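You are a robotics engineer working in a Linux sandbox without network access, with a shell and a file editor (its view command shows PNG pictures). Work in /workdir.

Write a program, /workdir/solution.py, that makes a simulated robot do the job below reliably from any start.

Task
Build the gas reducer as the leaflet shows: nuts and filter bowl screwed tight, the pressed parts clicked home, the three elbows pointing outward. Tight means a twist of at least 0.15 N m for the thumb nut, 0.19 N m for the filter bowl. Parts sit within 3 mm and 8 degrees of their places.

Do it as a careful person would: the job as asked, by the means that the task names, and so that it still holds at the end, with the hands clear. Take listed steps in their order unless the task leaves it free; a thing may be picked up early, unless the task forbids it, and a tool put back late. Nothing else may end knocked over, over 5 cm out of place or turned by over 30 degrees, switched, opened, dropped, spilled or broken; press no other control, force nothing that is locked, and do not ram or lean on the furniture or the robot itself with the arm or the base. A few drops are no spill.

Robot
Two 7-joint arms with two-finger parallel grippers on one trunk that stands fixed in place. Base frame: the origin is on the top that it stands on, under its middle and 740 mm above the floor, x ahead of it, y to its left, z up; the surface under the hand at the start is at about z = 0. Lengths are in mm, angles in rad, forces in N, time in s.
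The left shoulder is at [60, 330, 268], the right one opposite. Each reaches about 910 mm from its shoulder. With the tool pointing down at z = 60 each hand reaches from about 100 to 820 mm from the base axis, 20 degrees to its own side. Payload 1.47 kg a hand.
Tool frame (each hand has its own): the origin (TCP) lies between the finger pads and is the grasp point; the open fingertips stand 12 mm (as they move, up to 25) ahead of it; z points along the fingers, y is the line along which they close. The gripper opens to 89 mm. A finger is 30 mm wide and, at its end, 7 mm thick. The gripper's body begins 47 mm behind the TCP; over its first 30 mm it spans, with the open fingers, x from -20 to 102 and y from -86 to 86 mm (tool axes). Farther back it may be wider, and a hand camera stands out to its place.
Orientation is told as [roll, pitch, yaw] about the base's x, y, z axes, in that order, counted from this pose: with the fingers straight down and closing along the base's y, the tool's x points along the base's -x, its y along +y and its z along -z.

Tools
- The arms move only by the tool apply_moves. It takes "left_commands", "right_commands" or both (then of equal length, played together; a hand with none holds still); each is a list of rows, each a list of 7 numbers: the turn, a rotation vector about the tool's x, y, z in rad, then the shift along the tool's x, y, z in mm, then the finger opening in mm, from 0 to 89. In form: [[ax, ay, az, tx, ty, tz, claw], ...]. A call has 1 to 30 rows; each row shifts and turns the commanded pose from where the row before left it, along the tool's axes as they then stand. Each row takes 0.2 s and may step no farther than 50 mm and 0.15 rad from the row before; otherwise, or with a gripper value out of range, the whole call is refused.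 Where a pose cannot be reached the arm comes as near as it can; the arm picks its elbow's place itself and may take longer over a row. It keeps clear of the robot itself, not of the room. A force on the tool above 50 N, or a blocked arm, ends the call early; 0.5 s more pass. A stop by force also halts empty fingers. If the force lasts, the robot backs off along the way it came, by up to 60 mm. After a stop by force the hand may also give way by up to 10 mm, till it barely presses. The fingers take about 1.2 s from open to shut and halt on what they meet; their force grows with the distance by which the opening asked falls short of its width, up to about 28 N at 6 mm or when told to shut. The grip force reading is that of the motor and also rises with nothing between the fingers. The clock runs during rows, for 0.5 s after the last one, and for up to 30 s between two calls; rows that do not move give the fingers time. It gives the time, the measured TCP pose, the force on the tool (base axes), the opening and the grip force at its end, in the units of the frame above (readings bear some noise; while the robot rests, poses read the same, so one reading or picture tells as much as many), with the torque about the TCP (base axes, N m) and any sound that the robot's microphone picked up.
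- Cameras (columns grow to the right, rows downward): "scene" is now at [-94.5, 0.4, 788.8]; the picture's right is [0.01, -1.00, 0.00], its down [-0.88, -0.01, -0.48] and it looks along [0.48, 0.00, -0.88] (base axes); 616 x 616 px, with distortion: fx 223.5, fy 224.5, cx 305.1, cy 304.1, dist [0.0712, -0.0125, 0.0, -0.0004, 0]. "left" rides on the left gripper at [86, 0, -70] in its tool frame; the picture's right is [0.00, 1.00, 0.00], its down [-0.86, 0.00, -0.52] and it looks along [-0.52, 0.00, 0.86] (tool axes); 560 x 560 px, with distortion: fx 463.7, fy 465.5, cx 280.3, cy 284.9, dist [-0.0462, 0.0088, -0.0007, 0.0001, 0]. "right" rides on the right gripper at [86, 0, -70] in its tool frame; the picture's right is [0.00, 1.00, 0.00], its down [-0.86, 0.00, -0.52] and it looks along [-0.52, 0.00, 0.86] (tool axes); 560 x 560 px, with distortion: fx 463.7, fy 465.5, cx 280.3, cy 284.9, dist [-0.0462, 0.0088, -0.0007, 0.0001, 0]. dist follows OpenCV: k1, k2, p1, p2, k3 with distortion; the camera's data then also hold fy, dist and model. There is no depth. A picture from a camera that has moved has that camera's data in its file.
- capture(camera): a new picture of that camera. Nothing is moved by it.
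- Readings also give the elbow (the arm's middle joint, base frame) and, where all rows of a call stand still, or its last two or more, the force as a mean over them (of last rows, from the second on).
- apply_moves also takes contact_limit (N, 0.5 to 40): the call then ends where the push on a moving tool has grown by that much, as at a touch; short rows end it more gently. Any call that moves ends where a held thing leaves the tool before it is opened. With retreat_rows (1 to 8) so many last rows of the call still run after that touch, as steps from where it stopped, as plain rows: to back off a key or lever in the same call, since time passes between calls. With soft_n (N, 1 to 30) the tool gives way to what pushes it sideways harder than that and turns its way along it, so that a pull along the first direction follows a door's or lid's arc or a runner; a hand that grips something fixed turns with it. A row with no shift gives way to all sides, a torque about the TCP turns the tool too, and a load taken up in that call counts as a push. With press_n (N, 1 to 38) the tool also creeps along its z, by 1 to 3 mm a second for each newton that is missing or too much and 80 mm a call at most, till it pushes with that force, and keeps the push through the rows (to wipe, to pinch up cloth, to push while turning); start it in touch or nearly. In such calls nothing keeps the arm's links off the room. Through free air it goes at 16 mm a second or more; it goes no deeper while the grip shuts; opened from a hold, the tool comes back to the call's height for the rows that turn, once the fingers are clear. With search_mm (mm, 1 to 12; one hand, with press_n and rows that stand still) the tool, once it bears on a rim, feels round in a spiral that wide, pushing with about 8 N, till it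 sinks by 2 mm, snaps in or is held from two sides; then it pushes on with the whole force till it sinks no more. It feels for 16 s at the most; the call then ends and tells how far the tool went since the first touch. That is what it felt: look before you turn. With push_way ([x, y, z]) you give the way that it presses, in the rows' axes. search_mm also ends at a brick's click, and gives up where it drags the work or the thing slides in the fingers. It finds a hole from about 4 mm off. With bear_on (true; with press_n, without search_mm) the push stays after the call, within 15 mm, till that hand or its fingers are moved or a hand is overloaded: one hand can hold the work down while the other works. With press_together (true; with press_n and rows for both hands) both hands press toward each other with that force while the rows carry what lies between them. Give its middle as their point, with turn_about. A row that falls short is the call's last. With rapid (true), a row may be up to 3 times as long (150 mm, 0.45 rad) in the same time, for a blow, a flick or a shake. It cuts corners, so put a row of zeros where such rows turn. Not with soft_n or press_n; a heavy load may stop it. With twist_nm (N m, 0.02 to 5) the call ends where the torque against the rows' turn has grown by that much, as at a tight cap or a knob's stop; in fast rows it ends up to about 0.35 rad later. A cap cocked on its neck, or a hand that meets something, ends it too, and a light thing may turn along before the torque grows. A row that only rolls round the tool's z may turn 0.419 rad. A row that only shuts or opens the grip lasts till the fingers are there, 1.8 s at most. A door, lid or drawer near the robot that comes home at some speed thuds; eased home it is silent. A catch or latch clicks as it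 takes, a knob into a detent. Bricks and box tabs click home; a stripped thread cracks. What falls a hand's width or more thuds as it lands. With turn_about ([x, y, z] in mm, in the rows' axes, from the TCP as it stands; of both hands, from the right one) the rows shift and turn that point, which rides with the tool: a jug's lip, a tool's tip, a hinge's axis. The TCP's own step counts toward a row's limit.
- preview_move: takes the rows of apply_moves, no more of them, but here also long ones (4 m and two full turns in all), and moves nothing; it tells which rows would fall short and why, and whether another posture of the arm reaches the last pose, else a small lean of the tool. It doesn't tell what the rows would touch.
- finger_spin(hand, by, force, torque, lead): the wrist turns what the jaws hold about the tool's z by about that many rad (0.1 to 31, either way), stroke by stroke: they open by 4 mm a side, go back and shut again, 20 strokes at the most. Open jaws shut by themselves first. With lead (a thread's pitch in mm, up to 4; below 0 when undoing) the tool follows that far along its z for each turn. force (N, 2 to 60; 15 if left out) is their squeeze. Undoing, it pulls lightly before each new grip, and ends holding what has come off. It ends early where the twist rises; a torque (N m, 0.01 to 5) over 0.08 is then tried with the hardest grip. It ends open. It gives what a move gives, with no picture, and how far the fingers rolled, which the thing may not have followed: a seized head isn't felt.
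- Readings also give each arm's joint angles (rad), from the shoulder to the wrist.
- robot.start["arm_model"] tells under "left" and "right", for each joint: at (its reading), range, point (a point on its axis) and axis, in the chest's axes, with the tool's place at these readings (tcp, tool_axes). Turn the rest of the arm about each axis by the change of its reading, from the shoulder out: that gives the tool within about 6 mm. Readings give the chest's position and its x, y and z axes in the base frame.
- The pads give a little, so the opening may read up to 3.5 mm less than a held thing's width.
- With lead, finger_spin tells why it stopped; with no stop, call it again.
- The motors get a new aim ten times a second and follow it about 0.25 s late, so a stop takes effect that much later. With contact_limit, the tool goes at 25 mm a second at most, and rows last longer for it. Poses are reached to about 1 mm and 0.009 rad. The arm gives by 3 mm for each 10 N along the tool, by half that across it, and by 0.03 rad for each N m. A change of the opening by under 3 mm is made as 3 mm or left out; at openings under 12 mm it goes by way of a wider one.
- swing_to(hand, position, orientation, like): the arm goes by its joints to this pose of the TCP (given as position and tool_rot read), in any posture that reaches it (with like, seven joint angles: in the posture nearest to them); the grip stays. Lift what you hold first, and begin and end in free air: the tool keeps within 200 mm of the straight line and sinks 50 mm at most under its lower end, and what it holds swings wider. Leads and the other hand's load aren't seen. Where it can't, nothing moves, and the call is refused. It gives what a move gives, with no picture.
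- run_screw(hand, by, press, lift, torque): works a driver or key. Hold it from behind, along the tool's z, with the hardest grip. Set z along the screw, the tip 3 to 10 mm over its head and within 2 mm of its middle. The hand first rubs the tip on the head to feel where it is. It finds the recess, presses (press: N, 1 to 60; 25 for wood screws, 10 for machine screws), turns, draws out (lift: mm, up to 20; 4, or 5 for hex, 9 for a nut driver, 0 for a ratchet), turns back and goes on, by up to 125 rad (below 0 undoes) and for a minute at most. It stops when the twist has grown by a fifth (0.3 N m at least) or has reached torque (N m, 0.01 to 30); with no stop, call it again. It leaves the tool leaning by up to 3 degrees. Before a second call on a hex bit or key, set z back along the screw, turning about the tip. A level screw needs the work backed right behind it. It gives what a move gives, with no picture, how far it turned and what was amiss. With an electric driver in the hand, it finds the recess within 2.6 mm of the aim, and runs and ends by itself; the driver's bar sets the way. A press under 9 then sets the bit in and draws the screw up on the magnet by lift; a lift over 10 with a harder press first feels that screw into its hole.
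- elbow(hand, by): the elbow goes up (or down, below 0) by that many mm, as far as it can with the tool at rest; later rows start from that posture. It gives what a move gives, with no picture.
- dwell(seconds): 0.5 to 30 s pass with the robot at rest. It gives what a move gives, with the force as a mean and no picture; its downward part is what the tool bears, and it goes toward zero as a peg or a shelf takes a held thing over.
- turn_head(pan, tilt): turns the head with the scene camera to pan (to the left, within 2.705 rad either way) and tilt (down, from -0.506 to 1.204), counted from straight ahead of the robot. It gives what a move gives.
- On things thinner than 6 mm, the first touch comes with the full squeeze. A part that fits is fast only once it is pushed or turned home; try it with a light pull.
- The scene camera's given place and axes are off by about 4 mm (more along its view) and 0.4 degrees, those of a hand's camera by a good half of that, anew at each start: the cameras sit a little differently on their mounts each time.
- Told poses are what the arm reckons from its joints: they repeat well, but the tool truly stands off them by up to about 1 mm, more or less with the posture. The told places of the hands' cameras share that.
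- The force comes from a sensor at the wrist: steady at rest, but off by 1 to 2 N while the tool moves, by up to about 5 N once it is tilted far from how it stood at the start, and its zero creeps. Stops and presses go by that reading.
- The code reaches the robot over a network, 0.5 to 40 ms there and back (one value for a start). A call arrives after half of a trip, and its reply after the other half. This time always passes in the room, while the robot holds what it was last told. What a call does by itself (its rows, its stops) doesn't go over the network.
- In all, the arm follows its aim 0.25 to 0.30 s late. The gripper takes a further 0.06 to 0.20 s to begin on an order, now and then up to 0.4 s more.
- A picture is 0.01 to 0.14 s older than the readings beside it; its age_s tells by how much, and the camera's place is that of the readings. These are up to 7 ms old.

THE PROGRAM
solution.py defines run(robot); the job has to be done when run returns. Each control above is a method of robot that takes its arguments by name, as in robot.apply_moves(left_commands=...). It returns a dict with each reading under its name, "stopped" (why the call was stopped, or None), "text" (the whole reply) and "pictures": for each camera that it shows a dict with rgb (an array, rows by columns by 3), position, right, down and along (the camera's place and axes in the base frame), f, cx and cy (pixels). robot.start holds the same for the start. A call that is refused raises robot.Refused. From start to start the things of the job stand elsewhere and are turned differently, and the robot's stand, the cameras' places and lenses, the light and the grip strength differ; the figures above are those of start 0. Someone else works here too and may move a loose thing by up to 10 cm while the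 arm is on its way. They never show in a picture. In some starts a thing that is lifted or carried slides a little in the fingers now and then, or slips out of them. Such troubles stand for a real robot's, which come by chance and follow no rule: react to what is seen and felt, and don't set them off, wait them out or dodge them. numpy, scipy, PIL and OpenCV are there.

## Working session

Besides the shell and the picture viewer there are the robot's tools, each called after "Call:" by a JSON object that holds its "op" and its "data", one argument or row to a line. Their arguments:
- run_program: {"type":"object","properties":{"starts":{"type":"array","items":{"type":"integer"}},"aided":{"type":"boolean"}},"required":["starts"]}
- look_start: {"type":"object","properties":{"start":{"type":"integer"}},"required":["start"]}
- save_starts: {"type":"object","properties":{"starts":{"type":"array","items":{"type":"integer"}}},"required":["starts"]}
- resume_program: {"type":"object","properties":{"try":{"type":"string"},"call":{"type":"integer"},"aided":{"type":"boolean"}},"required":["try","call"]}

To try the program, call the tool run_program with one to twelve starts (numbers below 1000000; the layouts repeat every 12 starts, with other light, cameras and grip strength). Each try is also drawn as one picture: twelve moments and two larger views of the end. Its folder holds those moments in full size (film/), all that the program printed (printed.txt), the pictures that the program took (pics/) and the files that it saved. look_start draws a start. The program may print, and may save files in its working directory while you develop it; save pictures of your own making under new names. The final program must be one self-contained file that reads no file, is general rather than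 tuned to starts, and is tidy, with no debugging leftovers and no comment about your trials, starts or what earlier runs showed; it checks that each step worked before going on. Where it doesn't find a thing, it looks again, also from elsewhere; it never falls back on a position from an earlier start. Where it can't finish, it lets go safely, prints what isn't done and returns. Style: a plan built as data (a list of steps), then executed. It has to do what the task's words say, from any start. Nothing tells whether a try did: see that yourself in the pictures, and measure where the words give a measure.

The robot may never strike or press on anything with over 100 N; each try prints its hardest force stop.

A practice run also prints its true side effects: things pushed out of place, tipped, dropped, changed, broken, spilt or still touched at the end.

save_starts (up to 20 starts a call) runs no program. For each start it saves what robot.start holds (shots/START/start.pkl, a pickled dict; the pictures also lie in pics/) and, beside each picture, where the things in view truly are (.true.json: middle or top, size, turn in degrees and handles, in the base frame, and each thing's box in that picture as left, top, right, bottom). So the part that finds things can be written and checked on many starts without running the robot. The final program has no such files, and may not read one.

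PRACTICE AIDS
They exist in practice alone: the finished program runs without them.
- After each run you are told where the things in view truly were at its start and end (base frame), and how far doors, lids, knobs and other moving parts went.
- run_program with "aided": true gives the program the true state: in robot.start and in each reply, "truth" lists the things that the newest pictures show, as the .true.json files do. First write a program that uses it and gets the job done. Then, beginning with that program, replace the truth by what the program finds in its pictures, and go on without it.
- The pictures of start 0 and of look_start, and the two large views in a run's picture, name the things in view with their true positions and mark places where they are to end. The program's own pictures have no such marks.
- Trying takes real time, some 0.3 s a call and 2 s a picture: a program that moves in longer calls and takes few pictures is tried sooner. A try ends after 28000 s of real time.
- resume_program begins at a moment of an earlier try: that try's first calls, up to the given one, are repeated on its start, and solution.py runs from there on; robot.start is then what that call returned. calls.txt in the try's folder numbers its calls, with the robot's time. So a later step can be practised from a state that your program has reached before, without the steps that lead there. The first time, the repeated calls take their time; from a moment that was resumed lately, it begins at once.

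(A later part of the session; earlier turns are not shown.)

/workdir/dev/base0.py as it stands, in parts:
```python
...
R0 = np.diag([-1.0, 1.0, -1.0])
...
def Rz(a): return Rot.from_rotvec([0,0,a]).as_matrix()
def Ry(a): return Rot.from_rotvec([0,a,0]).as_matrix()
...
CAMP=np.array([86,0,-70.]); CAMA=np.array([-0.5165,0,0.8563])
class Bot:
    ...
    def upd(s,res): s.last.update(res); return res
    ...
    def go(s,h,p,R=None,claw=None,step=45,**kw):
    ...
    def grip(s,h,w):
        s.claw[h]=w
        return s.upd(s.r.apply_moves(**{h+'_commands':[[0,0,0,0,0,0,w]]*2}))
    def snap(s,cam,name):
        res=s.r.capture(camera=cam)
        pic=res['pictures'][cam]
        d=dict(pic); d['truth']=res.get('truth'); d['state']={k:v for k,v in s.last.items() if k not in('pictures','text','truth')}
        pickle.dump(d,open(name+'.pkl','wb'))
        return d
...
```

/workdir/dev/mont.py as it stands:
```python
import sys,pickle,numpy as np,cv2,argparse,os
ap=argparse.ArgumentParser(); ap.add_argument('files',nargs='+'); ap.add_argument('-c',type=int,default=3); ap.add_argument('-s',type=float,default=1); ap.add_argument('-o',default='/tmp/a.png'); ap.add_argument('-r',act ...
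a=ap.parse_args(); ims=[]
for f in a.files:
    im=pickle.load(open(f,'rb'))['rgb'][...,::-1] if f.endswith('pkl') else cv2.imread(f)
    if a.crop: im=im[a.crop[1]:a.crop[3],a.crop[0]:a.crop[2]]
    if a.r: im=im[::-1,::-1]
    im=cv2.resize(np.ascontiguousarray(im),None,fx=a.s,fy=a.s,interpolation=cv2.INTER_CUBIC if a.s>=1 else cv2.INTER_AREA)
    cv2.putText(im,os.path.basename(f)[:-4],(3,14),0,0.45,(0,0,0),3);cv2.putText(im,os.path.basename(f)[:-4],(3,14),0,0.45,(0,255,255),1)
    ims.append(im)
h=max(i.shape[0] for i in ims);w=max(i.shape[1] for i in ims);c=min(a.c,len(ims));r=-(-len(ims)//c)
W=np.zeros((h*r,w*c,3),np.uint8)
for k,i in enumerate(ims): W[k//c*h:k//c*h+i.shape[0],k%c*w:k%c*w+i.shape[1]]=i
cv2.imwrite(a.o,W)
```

View /tmp/a.png

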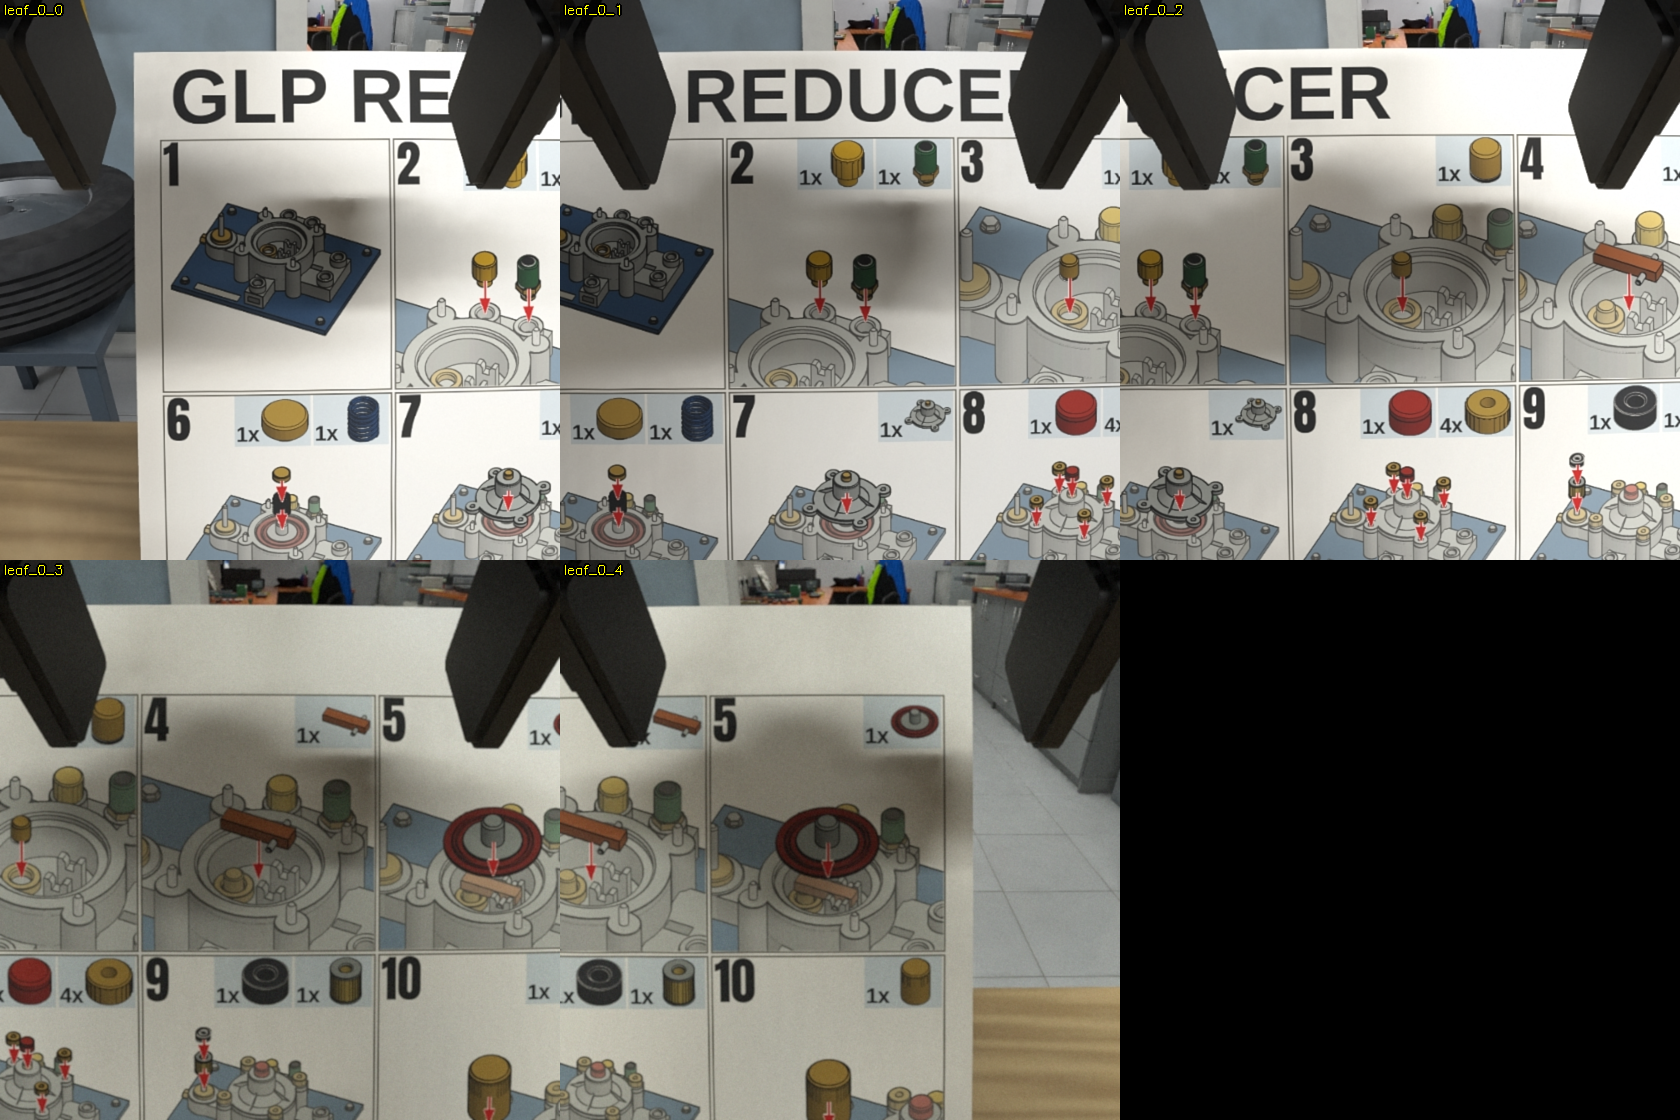

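View /tmp/b.png

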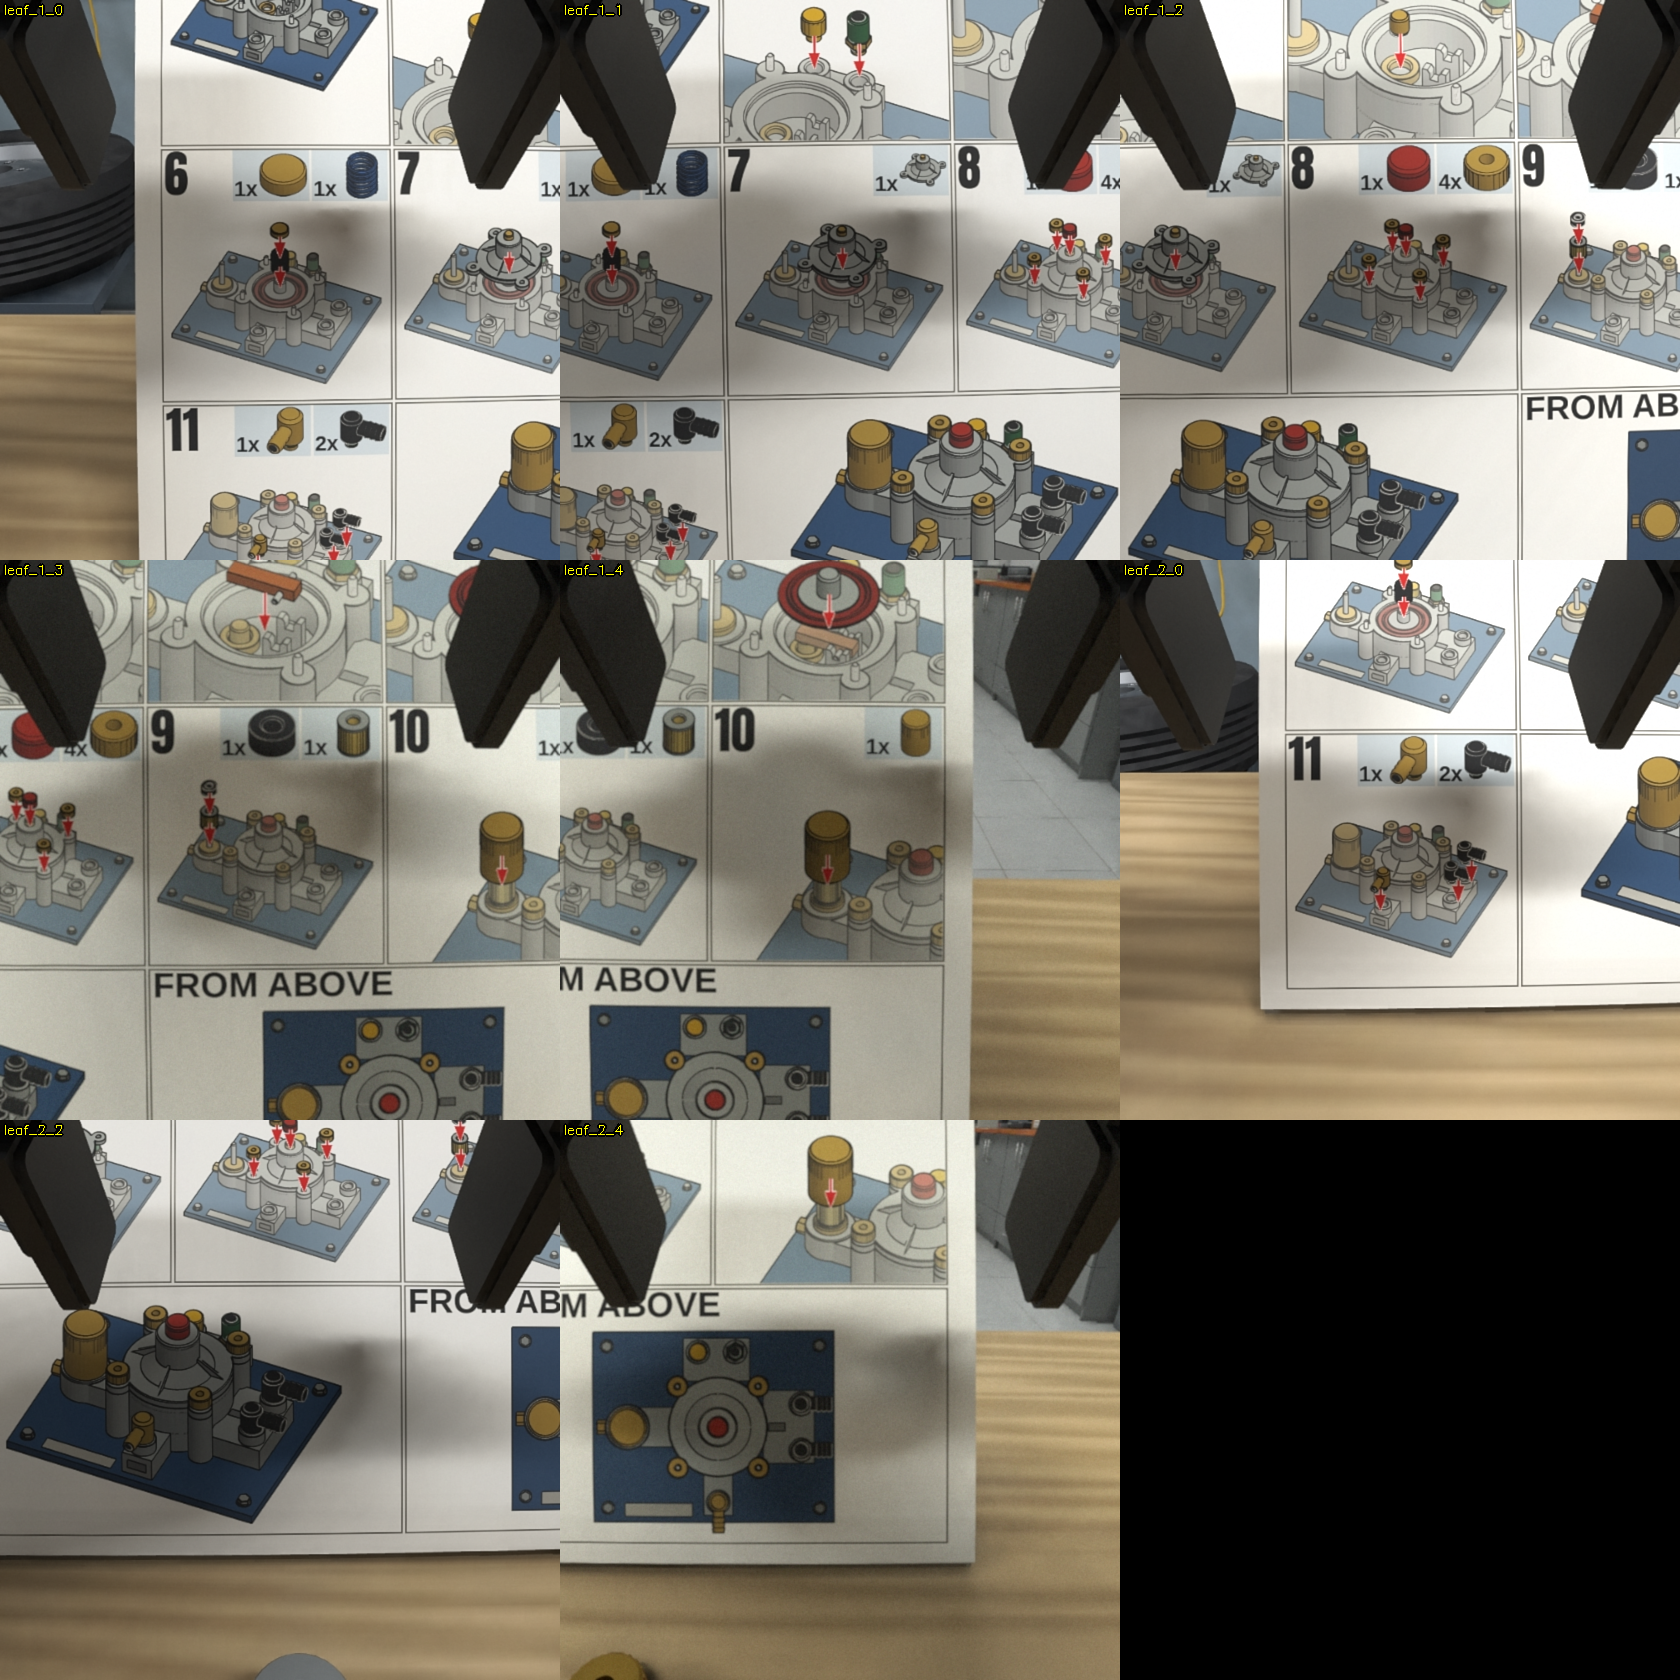

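View /tmp/c.png

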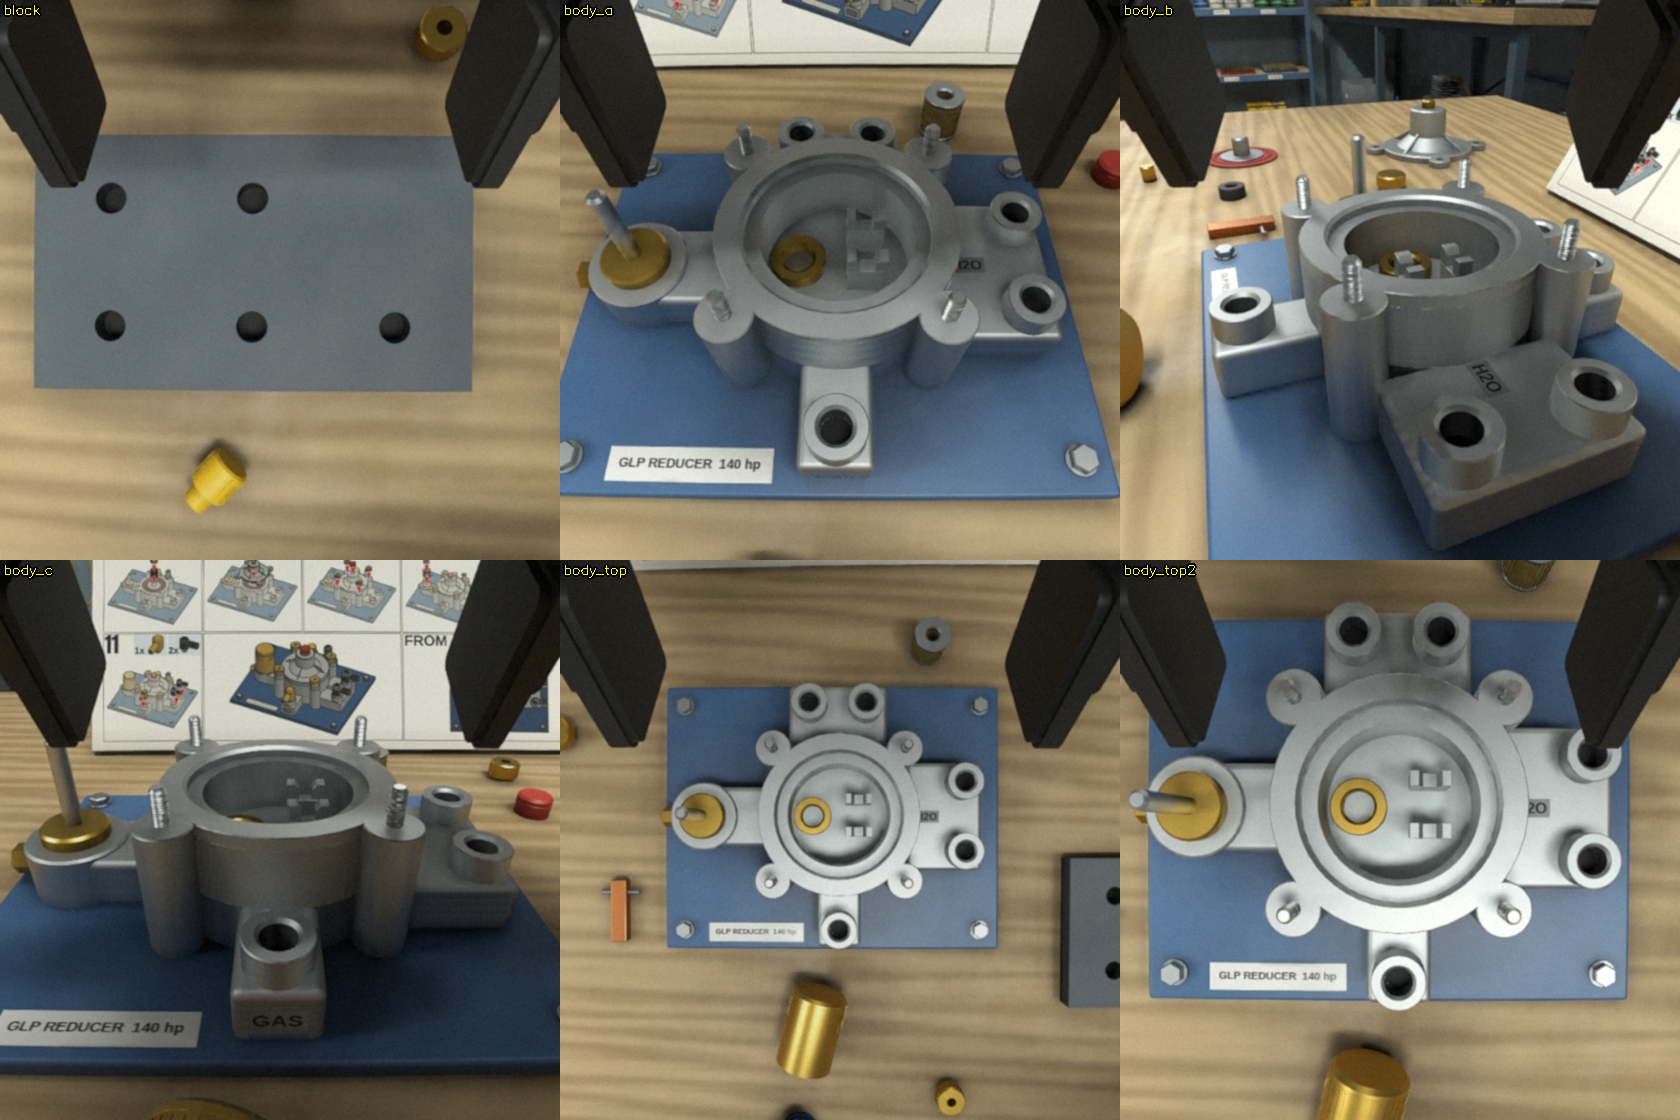

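```bash
cd /workdir && cat dev/base0.py > solution.py && cat >> solution.py <<'EOF'
def run(robot):
    b=Bot(robot)
    def still(h,n=3): return b.upd(robot.apply_moves(**{h+'_commands':[[0,0,0,0,0,0,b.claw[h]]]*n}))
    def st(h,tag=''): print(tag,b.last['time'],b.last[h+'_position'],b.last[h+'_tool_rot'],b.last[h+'_joint angles'],b.last[h+'_wrist_force'],b.last[h+'_grip_width'])
    r=b.go('left',[330,150,300],R0); print(type(r['pictures']),list(r['pictures'].keys())); st('left')
    still('left');st('left');still('left');st('left')
    for i in range(5):
        b.upd(robot.apply_moves(left_commands=[[0,0,0,0,0.3,0,89],[0,0,0,0,0,0,89]]));st('left','y+.3')
    for i in range(5):
        b.upd(robot.apply_moves(left_commands=[[0,0,0,0,-0.3,0,89],[0,0,0,0,0,0,89]]));st('left','y-.3')
    for i in range(4):
        b.upd(robot.apply_moves(left_commands=[[0,0,0,0,0,1,89],[0,0,0,0,0,0,89]]));st('left','z+1')
    p=robot.preview_move(left_commands=[[0,0,0,300,40,0,89],[0,0,0,0,0,280,89]]); print(p)
    p=robot.preview_move(left_commands=[[0,0,0,30,40,0,89]]); print(p)
    b.go('left',[330,100,280],R0)
    Rh=Rz(np.pi/2)@Ry(-1.028)@R0
    def look(h,t,d,R,name):
        p=np.array(t)-R@(CAMA*d+CAMP); b.go(h,p,R); still(h); b.snap(h,name)
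    b.go('right',[330,-250,330],R0)
    look('right',[330,100,370],350,Rh,'g_side')
    b.go('left',[330,100,280],Rz(-np.pi/2)@R0); st('left'); still('left'); b.snap('right','g_front89')
    b.grip('left',20); b.snap('right','g_front20')
    look('right',[330,100,310],190,Rh,'g_near20')
    for w in (0,45,89):
        b.grip('left',w); st('left',w); b.snap('right',f'g_near{w}')
    b.grip('left',20)
    b.go('left',[330,100,280],R0); still('left'); b.snap('right','g_nearside')
    b.go('right',[330,-250,330],R0)
    b.go('left',[330,100,280],Rz(-np.pi/2)@R0)
    b.go('left',[330,60,280],Rz(-2.9)@R0)
    b.go('left',[300,60,260],Rz(-2.9)@Ry(-0.8)@R0); still('left'); b.snap('left','pole1'); st('left')
    b.go('left',[200,240,260],Rz(-2.2)@Ry(-0.6)@R0); still('left'); b.snap('left','pole2'); st('left')
EOF
```

```text
(no output)
```

Call:
{"op": "run_program", "data": {
  "starts": [0],
  "aided": true
}}

```text
start 0: the program ran to its end; ended at 56 s after 51 calls; force stops 0; side effects: none; picture: runs/003_start0/film.png
truly, at the start (base frame, mm): valve lever middle [279.0, 156.0, 4.0], turned 0.0 degrees; diaphragm middle [293.0, 343.0, 11.0], turned -23.0 degrees; main spring middle [122.0, 28.0, 15.0], turned 141.0 degrees; spring seat middle [405.0, 202.0, 7.0], turned 21.0 degrees; reducer cover middle [482.0, 302.0, 27.0], turned 124.0 degrees; filter element middle [466.0, -63.0, 13.0], turned -42.0 degrees; ring magnet middle [277.0, 230.0, 5.0], turned -80.0 degrees; thumb nut middle [482.0, -165.0, 7.0], turned -111.0 degrees; thumb nut middle [194.0, -399.0, 7.0], turned 75.0 degrees; thumb nut middle [147.0, -79.0, 7.0], turned -150.0 degrees; thumb nut middle [363.0, -329.0, 7.0], turned 129.0 degrees; adjuster cap middle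 [427.0, -161.0, 7.0], turned -120.0 degrees; filter bowl middle [202.0, 18.0, 19.0], turned 166.0 degrees; water elbow middle [475.0, -340.0, 9.0], turned 113.0 degrees; water elbow middle [378.0, -392.0, 9.0], turned 137.0 degrees; gas elbow middle [402.0, -248.0, 8.0], turned 23.0 degrees
truly, at the end (base frame, mm): valve lever middle [279.0, 156.0, 4.0], turned 0.0 degrees; diaphragm middle [293.0, 343.0, 11.0], turned -23.0 degrees; main spring middle [122.0, 28.0, 15.0], turned 141.0 degrees; spring seat middle [405.0, 202.0, 7.0], turned 21.0 degrees; reducer cover middle [482.0, 302.0, 27.0], turned 124.0 degrees; filter element middle [466.0, -63.0, 13.0], turned -42.0 degrees; ring magnet middle [277.0, 230.0, 5.0], turned -80.0 degrees; thumb nut middle [482.0, -165.0, 7.0], turned -111.0 degrees; thumb nut middle [194.0, -399.0, 7.0], turned 75.0 degrees; thumb nut middle [147.0, -79.0, 7.0], turned -150.0 degrees; thumb nut middle [363.0, -329.0, 7.0], turned 129.0 degrees; adjuster cap middle [427.0, -161.0, 7.0], turned -120.0 degrees; filter bowl middle [202.0, 18.0, 19.0], turned 166.0 degrees; water elbow middle [475.0, -340.0, 9.0], turned 113.0 degrees; water elbow middle [378.0, -392.0, 9.0], turned 137.0 degrees; gas elbow middle [402.0, -248.0, 8.0], turned 23.0 degrees
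re': [277.0, 230.0, 5.0], 'size': [21.0, 21.0, 10.0], 'yaw': -80.0, 'tilt': 0, 'foot_top_z': [0.0, 10.0]}, {'name': 'thumb nut', 'centre': [482.0, -165.0, 7.0], 'size': [20.0, 20.0, 13.0], 'yaw': -111.0, 'tilt': 0, 'foot_top_z': [0.0, 13.0]}, {'name': 'thumb nut', 'centre': [194.0, -399.0, 7.0], 'size': [20.0, 20.0, 13.0], 'yaw': 75.0, 'tilt': 0, 'foot_top_z': [0.0, 13.0]}, {'name': 'thumb nut', 'centre': [147.0, -79.0, 7.0], 'size': [20.0, 20.0, 13.0], 'yaw': -150.0, 'tilt': 0, 'foot_top_z': [0.0, 13.0]}, {'name': 'thumb nut', 'centre': [363.0, -329.0, 7.0], 'size': [20.0, 20.0, 13.0], 'yaw': 129.0, 'tilt': 0, 'foot_top_z': [0.0, 13.0]}, {'name': 'adjuster cap', 'centre': [427.0, -161.0, 7.0], 'size': [21.0, 21.0, 13.0], 'yaw': -120.0, 'tilt': 0, 'foot_top_z': [0.0, 13.0]}, {'name': 'filter bowl', 'centre': [202.0, 18.0, 19.0], 'size': [38.0, 38.0, 50.0], 'yaw': 166.0, 'tilt': 90, 'foot_top_z': [0.0, 38.0]}, {'name': 'water elbow', 'centre': [475.0, -340.0, 9.0], 'size': [40.0, 19.0, 33.0], 'yaw': 113.0, 'tilt': 90, 'foot_top_z': [-2.0, 20.0]}, {'name': 'water elbow', 'centre': [378.0, -392.0, 9.0], 'size': [40.0, 19.0, 33.0], 'yaw': 137.0, 'tilt': 90, 'foot_top_z': [-2.0, 20.0]}, {'name': 'gas elbow', 'centre': [402.0, -248.0, 8.0], 'size': [19.0, 40.0, 33.0], 'yaw': 23.0, 'tilt': 90, 'foot_top_z': [-4.0, 20.0]}], 'pictures': {}}
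miss right [ 330.         -145.64331706  407.49731238] [ 329.6 -152.4  403.1] 0.157
 26.6 [330.3, 100.0, 278.9] [-0.005, -0.003, -1.573] [2.417, -1.36, -0.916, 2.189, -0.979, 1.939, -3.063] [-0.1, 0.0, 0.1] 88.7
miss right [330.          14.35843798 347.49019723] [330.6  13.7 349.1] 0.006
0 35.2 [330.2, 100.7, 280.4] [-0.003, -0.003, -1.571] [2.416, -1.354, -0.915, 2.187, -0.976, 1.939, -3.063] [0.0, -0.2, 0.2] 0.0
45 37.0 [330.3, 100.7, 280.3] [-0.003, -0.003, -1.571] [2.416, -1.354, -0.915, 2.187, -0.976, 1.939, -3.063] [0.3, -0.2, 0.2] 45.2
89 38.8 [330.3, 100.7, 280.3] [-0.003, -0.003, -1.571] [2.416, -1.354, -0.915, 2.187, -0.976, 1.939, -3.063] [0.2, -0.2, 0.2] 88.3
miss left [330. 100. 280.] [329.5  99.3 281.3] 0.007
miss left [330.  60. 280.] [328.6  89.8 280.6] 0.996
miss left [300.  60. 260.] [327.4  89.9 280.4] 1.248
 54.1 [327.5, 90.0, 280.5] [0.003, -0.004, -1.913] [3.058, -1.89, -0.525, 2.1, -1.286, 2.62, -3.061] [-0.3, -0.4, -0.1] 20.3
miss left [200. 240. 260.] [292.2 131.1 276.1] 0.481
 56.3 [292.2, 131.1, 276.0] [-0.019, -0.166, -1.984] [2.922, -2.019, -0.449, 2.272, -1.101, 2.524, -3.06] [0.3, 0.2, -0.3] 20.3
```

```bash
cd /workdir/runs/003_start0 && cat printed.txt; python3 ../../dev/mont.py -r -c 4 -s 0.8 g_*.pkl pole*.pkl
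```

```text
<class 'dict'> []
 1.0 [329.6, 149.7, 299.4] [0.0, -0.002, -0.002] [1.038, -0.572, -0.347, 2.323, -0.19, 1.365, -2.361] [0.0, 0.0, -0.2] 88.7
 2.2 [330.0, 149.5, 299.5] [0.0, 0.0, 0.0] [1.038, -0.569, -0.349, 2.321, -0.188, 1.367, -2.361] [0.1, -0.3, -0.2] 88.7
 3.3 [330.0, 149.6, 299.5] [0.0, 0.0, 0.0] [1.038, -0.571, -0.349, 2.321, -0.188, 1.367, -2.361] [0.2, -0.2, -0.3] 88.7
y+.3 4.3 [330.0, 149.5, 299.5] [0.0, 0.0, 0.0] [1.038, -0.571, -0.349, 2.321, -0.188, 1.367, -2.361] [0.1, 0.0, -0.2] 88.7
y+.3 5.2 [330.0, 150.7, 299.7] [0.0, 0.0, 0.0] [1.037, -0.572, -0.349, 2.323, -0.19, 1.367, -2.363] [0.1, -0.1, -0.1] 88.7
y+.3 6.2 [330.1, 150.7, 299.7] [0.0, 0.0, 0.0] [1.037, -0.572, -0.349, 2.323, -0.19, 1.367, -2.363] [0.1, 0.1, 0.1] 88.7
y+.3 7.2 [330.1, 150.7, 299.8] [0.0, 0.0, 0.0] [1.037, -0.572, -0.349, 2.323, -0.19, 1.367, -2.363] [0.3, 0.0, 0.0] 88.7
y+.3 8.1 [329.8, 151.6, 299.5] [0.0, 0.0, 0.0] [1.037, -0.574, -0.351, 2.323, -0.192, 1.368, -2.365] [0.2, 0.0, -0.2] 88.7
y-.3 9.1 [329.8, 151.6, 299.5] [0.0, 0.0, 0.0] [1.037, -0.574, -0.351, 2.323, -0.192, 1.368, -2.365] [0.2, -0.1, -0.2] 88.7
y-.3 10.1 [330.0, 150.5, 299.5] [0.0, 0.0, 0.0] [1.037, -0.572, -0.349, 2.323, -0.19, 1.367, -2.363] [0.1, 0.0, -0.1] 88.7
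y-.3 11.0 [329.9, 150.5, 299.5] [0.0, 0.0, 0.0] [1.037, -0.572, -0.349, 2.323, -0.19, 1.367, -2.363] [0.1, 0.0, -0.1] 88.7
y-.3 12.0 [329.9, 150.6, 299.5] [0.0, 0.0, 0.0] [1.037, -0.572, -0.349, 2.323, -0.19, 1.367, -2.363] [0.2, -0.1, -0.1] 88.7
y-.3 12.9 [330.0, 149.6, 299.3] [0.0, 0.0, 0.0] [1.038, -0.569, -0.349, 2.321, -0.188, 1.367, -2.361] [-0.1, 0.1, 0.0] 88.7
z+1 13.9 [330.0, 149.7, 299.3] [0.0, 0.0, 0.0] [1.038, -0.571, -0.349, 2.321, -0.188, 1.367, -2.361] [-0.1, 0.1, -0.1] 88.7
z+1 14.9 [329.9, 149.7, 298.4] [0.0, 0.0, 0.0] [1.038, -0.571, -0.349, 2.325, -0.19, 1.363, -2.361] [-0.1, 0.1, 0.0] 88.7
z+1 15.8 [330.0, 149.7, 297.3] [0.0, 0.0, 0.0] [1.037, -0.571, -0.349, 2.327, -0.19, 1.36, -2.361] [0.0, 0.0, 0.0] 88.7
z+1 16.8 [330.0, 149.7, 296.2] [0.0, 0.0, 0.0] [1.037, -0.571, -0.349, 2.33, -0.19, 1.356, -2.361] [-0.3, 0.1, 0.0] 88.7
{'stopped': None, 'text': "left hand would fall short: row 2 (row 2: the arm would meet the robot's body; short by 209.0 mm and 0.0 rad; no clear posture reaches the last pose from here; it does with the tool turned by [0.192, 0.192, 0.0] rad about the base axes)", 'left hand would fall short': "row 2 (row 2: the arm would meet the robot's body; short by 209.0 mm and 0.0 rad; no clear posture reaches the last pose from here; it does with the tool turned by [0.192, 0.192, 0.0] rad about the base axes)", 'truth': [{'name': 'valve lever', 'centre': [279.0, 156.0, 4.0], 'size': [44.0, 28.0, 8.0], 'yaw': 0.0, 'tilt': 0, 'foot_top_z': [0.0, 8.0]}, {'name': 'diaphragm', 'centre': [293.0, 343.0, 11.0], 'size': [72.0, 72.0, 22.0], 'yaw': -23.0, 'tilt': 0, 'foot_top_z': [0.0, 22.0]}, {'name': 'main spring', 'centre': [122.0, 28.0, 15.0], 'size': [25.0, 24.0, 30.0], 'yaw': 141.0, 'tilt': 0, 'foot_top_z': [0.0, 30.0]}, {'name': 'spring seat',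 'centre': [405.0, 202.0, 7.0], 'size': [25.0, 25.0, 14.0], 'yaw': 21.0, 'tilt': 0, 'foot_top_z': [0.0, 14.0]}, {'name': 'reducer cover', 'centre': [482.0, 302.0, 27.0], 'size': [99.0, 99.0, 53.0], 'yaw': 124.0, 'tilt': 0, 'foot_top_z': [0.0, 53.0]}, {'name': 'filter element', 'centre': [466.0, -63.0, 13.0], 'size': [24.0, 24.0, 26.0], 'yaw': -42.0, 'tilt': 0, 'foot_top_z': [0.0, 26.0]}, {'name': 'ring magnet', 'centre': [277.0, 230.0, 5.0], 'size': [21.0, 21.0, 10.0], 'yaw': -80.0, 'tilt': 0, 'foot_top_z': [0.0, 10.0]}, {'name': 'thumb nut', 'centre': [482.0, -165.0, 7.0], 'size': [20.0, 20.0, 13.0], 'yaw': -111.0, 'tilt': 0, 'foot_top_z': [0.0, 13.0]}, {'name': 'thumb nut', 'centre': [194.0, -399.0, 7.0], 'size': [20.0, 20.0, 13.0], 'yaw': 75.0, 'tilt': 0, 'foot_top_z': [0.0, 13.0]}, {'name': 'thumb nut', 'centre': [147.0, -79.0, 7.0], 'size': [20.0, 20.0, 13.0], 'yaw': -150.0, 'tilt': 0, 'foot_top_z': [0.0, 13.0]}, {'name': 'thumb nut', 'centre': [363.0, -329.0, 7.0], 'size': [20.0, 20.0, 13.0], 'yaw': 129.0, 'tilt': 0, 'foot_top_z': [0.0, 13.0]}, {'name': 'adjuster cap', 'centre': [427.0, -161.0, 7.0], 'size': [21.0, 21.0, 13.0], 'yaw': -120.0, 'tilt': 0, 'foot_top_z': [0.0, 13.0]}, {'name': 'filter bowl', 'centre': [202.0, 18.0, 19.0], 'size': [38.0, 38.0, 50.0], 'yaw': 166.0, 'tilt': 90, 'foot_top_z': [0.0, 38.0]}, {'name': 'water elbow', 'centre': [475.0, -340.0, 9.0], 'size': [40.0, 19.0, 33.0], 'yaw': 113.0, 'tilt': 90, 'foot_top_z': [-2.0, 20.0]}, {'name': 'water elbow', 'centre': [378.0, -392.0, 9.0], 'size': [40.0, 19.0, 33.0], 'yaw': 137.0, 'tilt': 90, 'foot_top_z': [-2.0, 20.0]}, {'name': 'gas elbow', 'centre': [402.0, -248.0, 8.0], 'size': [19.0, 40.0, 33.0], 'yaw': 23.0, 'tilt': 90, 'foot_top_z': [-4.0, 20.0]}], 'pictures': {}}
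{'stopped': None, 'text': 'every row is in reach', 'every row is in reach': '', 'truth': [{'name': 'valve lever', 'centre': [279.0, 156.0, 4.0], 'size': [44.0, 28.0, 8.0], 'yaw': 0.0, 'tilt': 0, 'foot_top_z': [0.0, 8.0]}, {'name': 'diaphragm', 'centre': [293.0, 343.0, 11.0], 'size': [72.0, 72.0, 22.0], 'yaw': -23.0, 'tilt': 0, 'foot_top_z': [0.0, 22.0]}, {'name': 'main spring', 'centre': [122.0, 28.0, 15.0], 'size': [25.0, 24.0, 30.0], 'yaw': 141.0, 'tilt': 0, 'foot_top_z': [0.0, 30.0]}, {'name': 'spring seat', 'centre': [405.0, 202.0, 7.0], 'size': [25.0, 25.0, 14.0], 'yaw': 21.0, 'tilt': 0, 'foot_top_z': [0.0, 14.0]}, {'name': 'reducer cover', 'centre': [482.0, 302.0, 27.0], 'size': [99.0, 99.0, 53.0], 'yaw': 124.0, 'tilt': 0, 'foot_top_z': [0.0, 53.0]}, {'name': 'filter element', 'centre': [466.0, -63.0, 13.0], 'size': [24.0, 24.0, 26.0], 'yaw': -42.0, 'tilt': 0, 'foot_top_z': [0.0, 26.0]}, {'name': 'ring magnet', 'centre': [277.0, 230.0, 5.0], 'size': [21.0, 21.0, 10.0], 'yaw': -80.0, 'tilt': 0, 'foot_top_z': [0.0, 10.0]}, {'name': 'thumb nut', 'centre': [482.0, -165.0, 7.0], 'size': [20.0, 20.0, 13.0], 'yaw': -111.0, 'tilt': 0, 'foot_top_z': [0.0, 13.0]}, {'name': 'thumb nut', 'centre': [194.0, -399.0, 7.0], 'size': [20.0, 20.0, 13.0], 'yaw': 75.0, 'tilt': 0, 'foot_top_z': [0.0, 13.0]}, {'name': 'thumb nut', 'centre': [147.0, -79.0, 7.0], 'size': [20.0, 20.0, 13.0], 'yaw': -150.0, 'tilt': 0, 'foot_top_z': [0.0, 13.0]}, {'name': 'thumb nut', 'centre': [363.0, -329.0, 7.0], 'size': [20.0, 20.0, 13.0], 'yaw': 129.0, 'tilt': 0, 'foot_top_z': [0.0, 13.0]}, {'name': 'adjuster cap', 'centre': [427.0, -161.0, 7.0], 'size': [21.0, 21.0, 13.0], 'yaw': -120.0, 'tilt': 0, 'foot_top_z': [0.0, 13.0]}, {'name': 'filter bowl', 'centre': [202.0, 18.0, 19.0], 'size': [38.0, 38.0, 50.0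], 'yaw': 166.0, 'tilt': 90, 'foot_top_z': [0.0, 38.0]}, {'name': 'water elbow', 'centre': [475.0, -340.0, 9.0], 'size': [40.0, 19.0, 33.0], 'yaw': 113.0, 'tilt': 90, 'foot_top_z': [-2.0, 20.0]}, {'name': 'water elbow', 'centre': [378.0, -392.0, 9.0], 'size': [40.0, 19.0, 33.0], 'yaw': 137.0, 'tilt': 90, 'foot_top_z': [-2.0, 20.0]}, {'name': 'gas elbow', 'centre': [402.0, -248.0, 8.0], 'size': [19.0, 40.0, 33.0], 'yaw': 23.0, 'tilt': 90, 'foot_top_z': [-4.0, 20.0]}], 'pictures': {}}
miss right [ 330.         -145.64331706  407.49731238] [ 329.6 -152.4  403.1] 0.157
 26.6 [330.3, 100.0, 278.9] [-0.005, -0.003, -1.573] [2.417, -1.36, -0.916, 2.189, -0.979, 1.939, -3.063] [-0.1, 0.0, 0.1] 88.7
miss right [330.          14.35843798 347.49019723] [330.6  13.7 349.1] 0.006
0 35.2 [330.2, 100.7, 280.4] [-0.003, -0.003, -1.571] [2.416, -1.354, -0.915, 2.187, -0.976, 1.939, -3.063] [0.0, -0.2, 0.2] 0.0
45 37.0 [330.3, 100.7, 280.3] [-0.003, -0.003, -1.571] [2.416, -1.354, -0.915, 2.187, -0.976, 1.939, -3.063] [0.3, -0.2, 0.2] 45.2
89 38.8 [330.3, 100.7, 280.3] [-0.003, -0.003, -1.571] [2.416, -1.354, -0.915, 2.187, -0.976, 1.939, -3.063] [0.2, -0.2, 0.2] 88.3
miss left [330. 100. 280.] [329.5  99.3 281.3] 0.007
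miss left [330.  60. 280.] [328.6  89.8 280.6] 0.996
miss left [300.  60. 260.] [327.4  89.9 280.4] 1.248
 54.1 [327.5, 90.0, 280.5] [0.003, -0.004, -1.913] [3.058, -1.89, -0.525, 2.1, -1.286, 2.62, -3.061] [-0.3, -0.4, -0.1] 20.3
miss left [200. 240. 260.] [292.2 131.1 276.1] 0.481
 56.3 [292.2, 131.1, 276.0] [-0.019, -0.166, -1.984] [2.922, -2.019, -0.449, 2.272, -1.101, 2.524, -3.06] [0.3, 0.2, -0.3] 20.3
```

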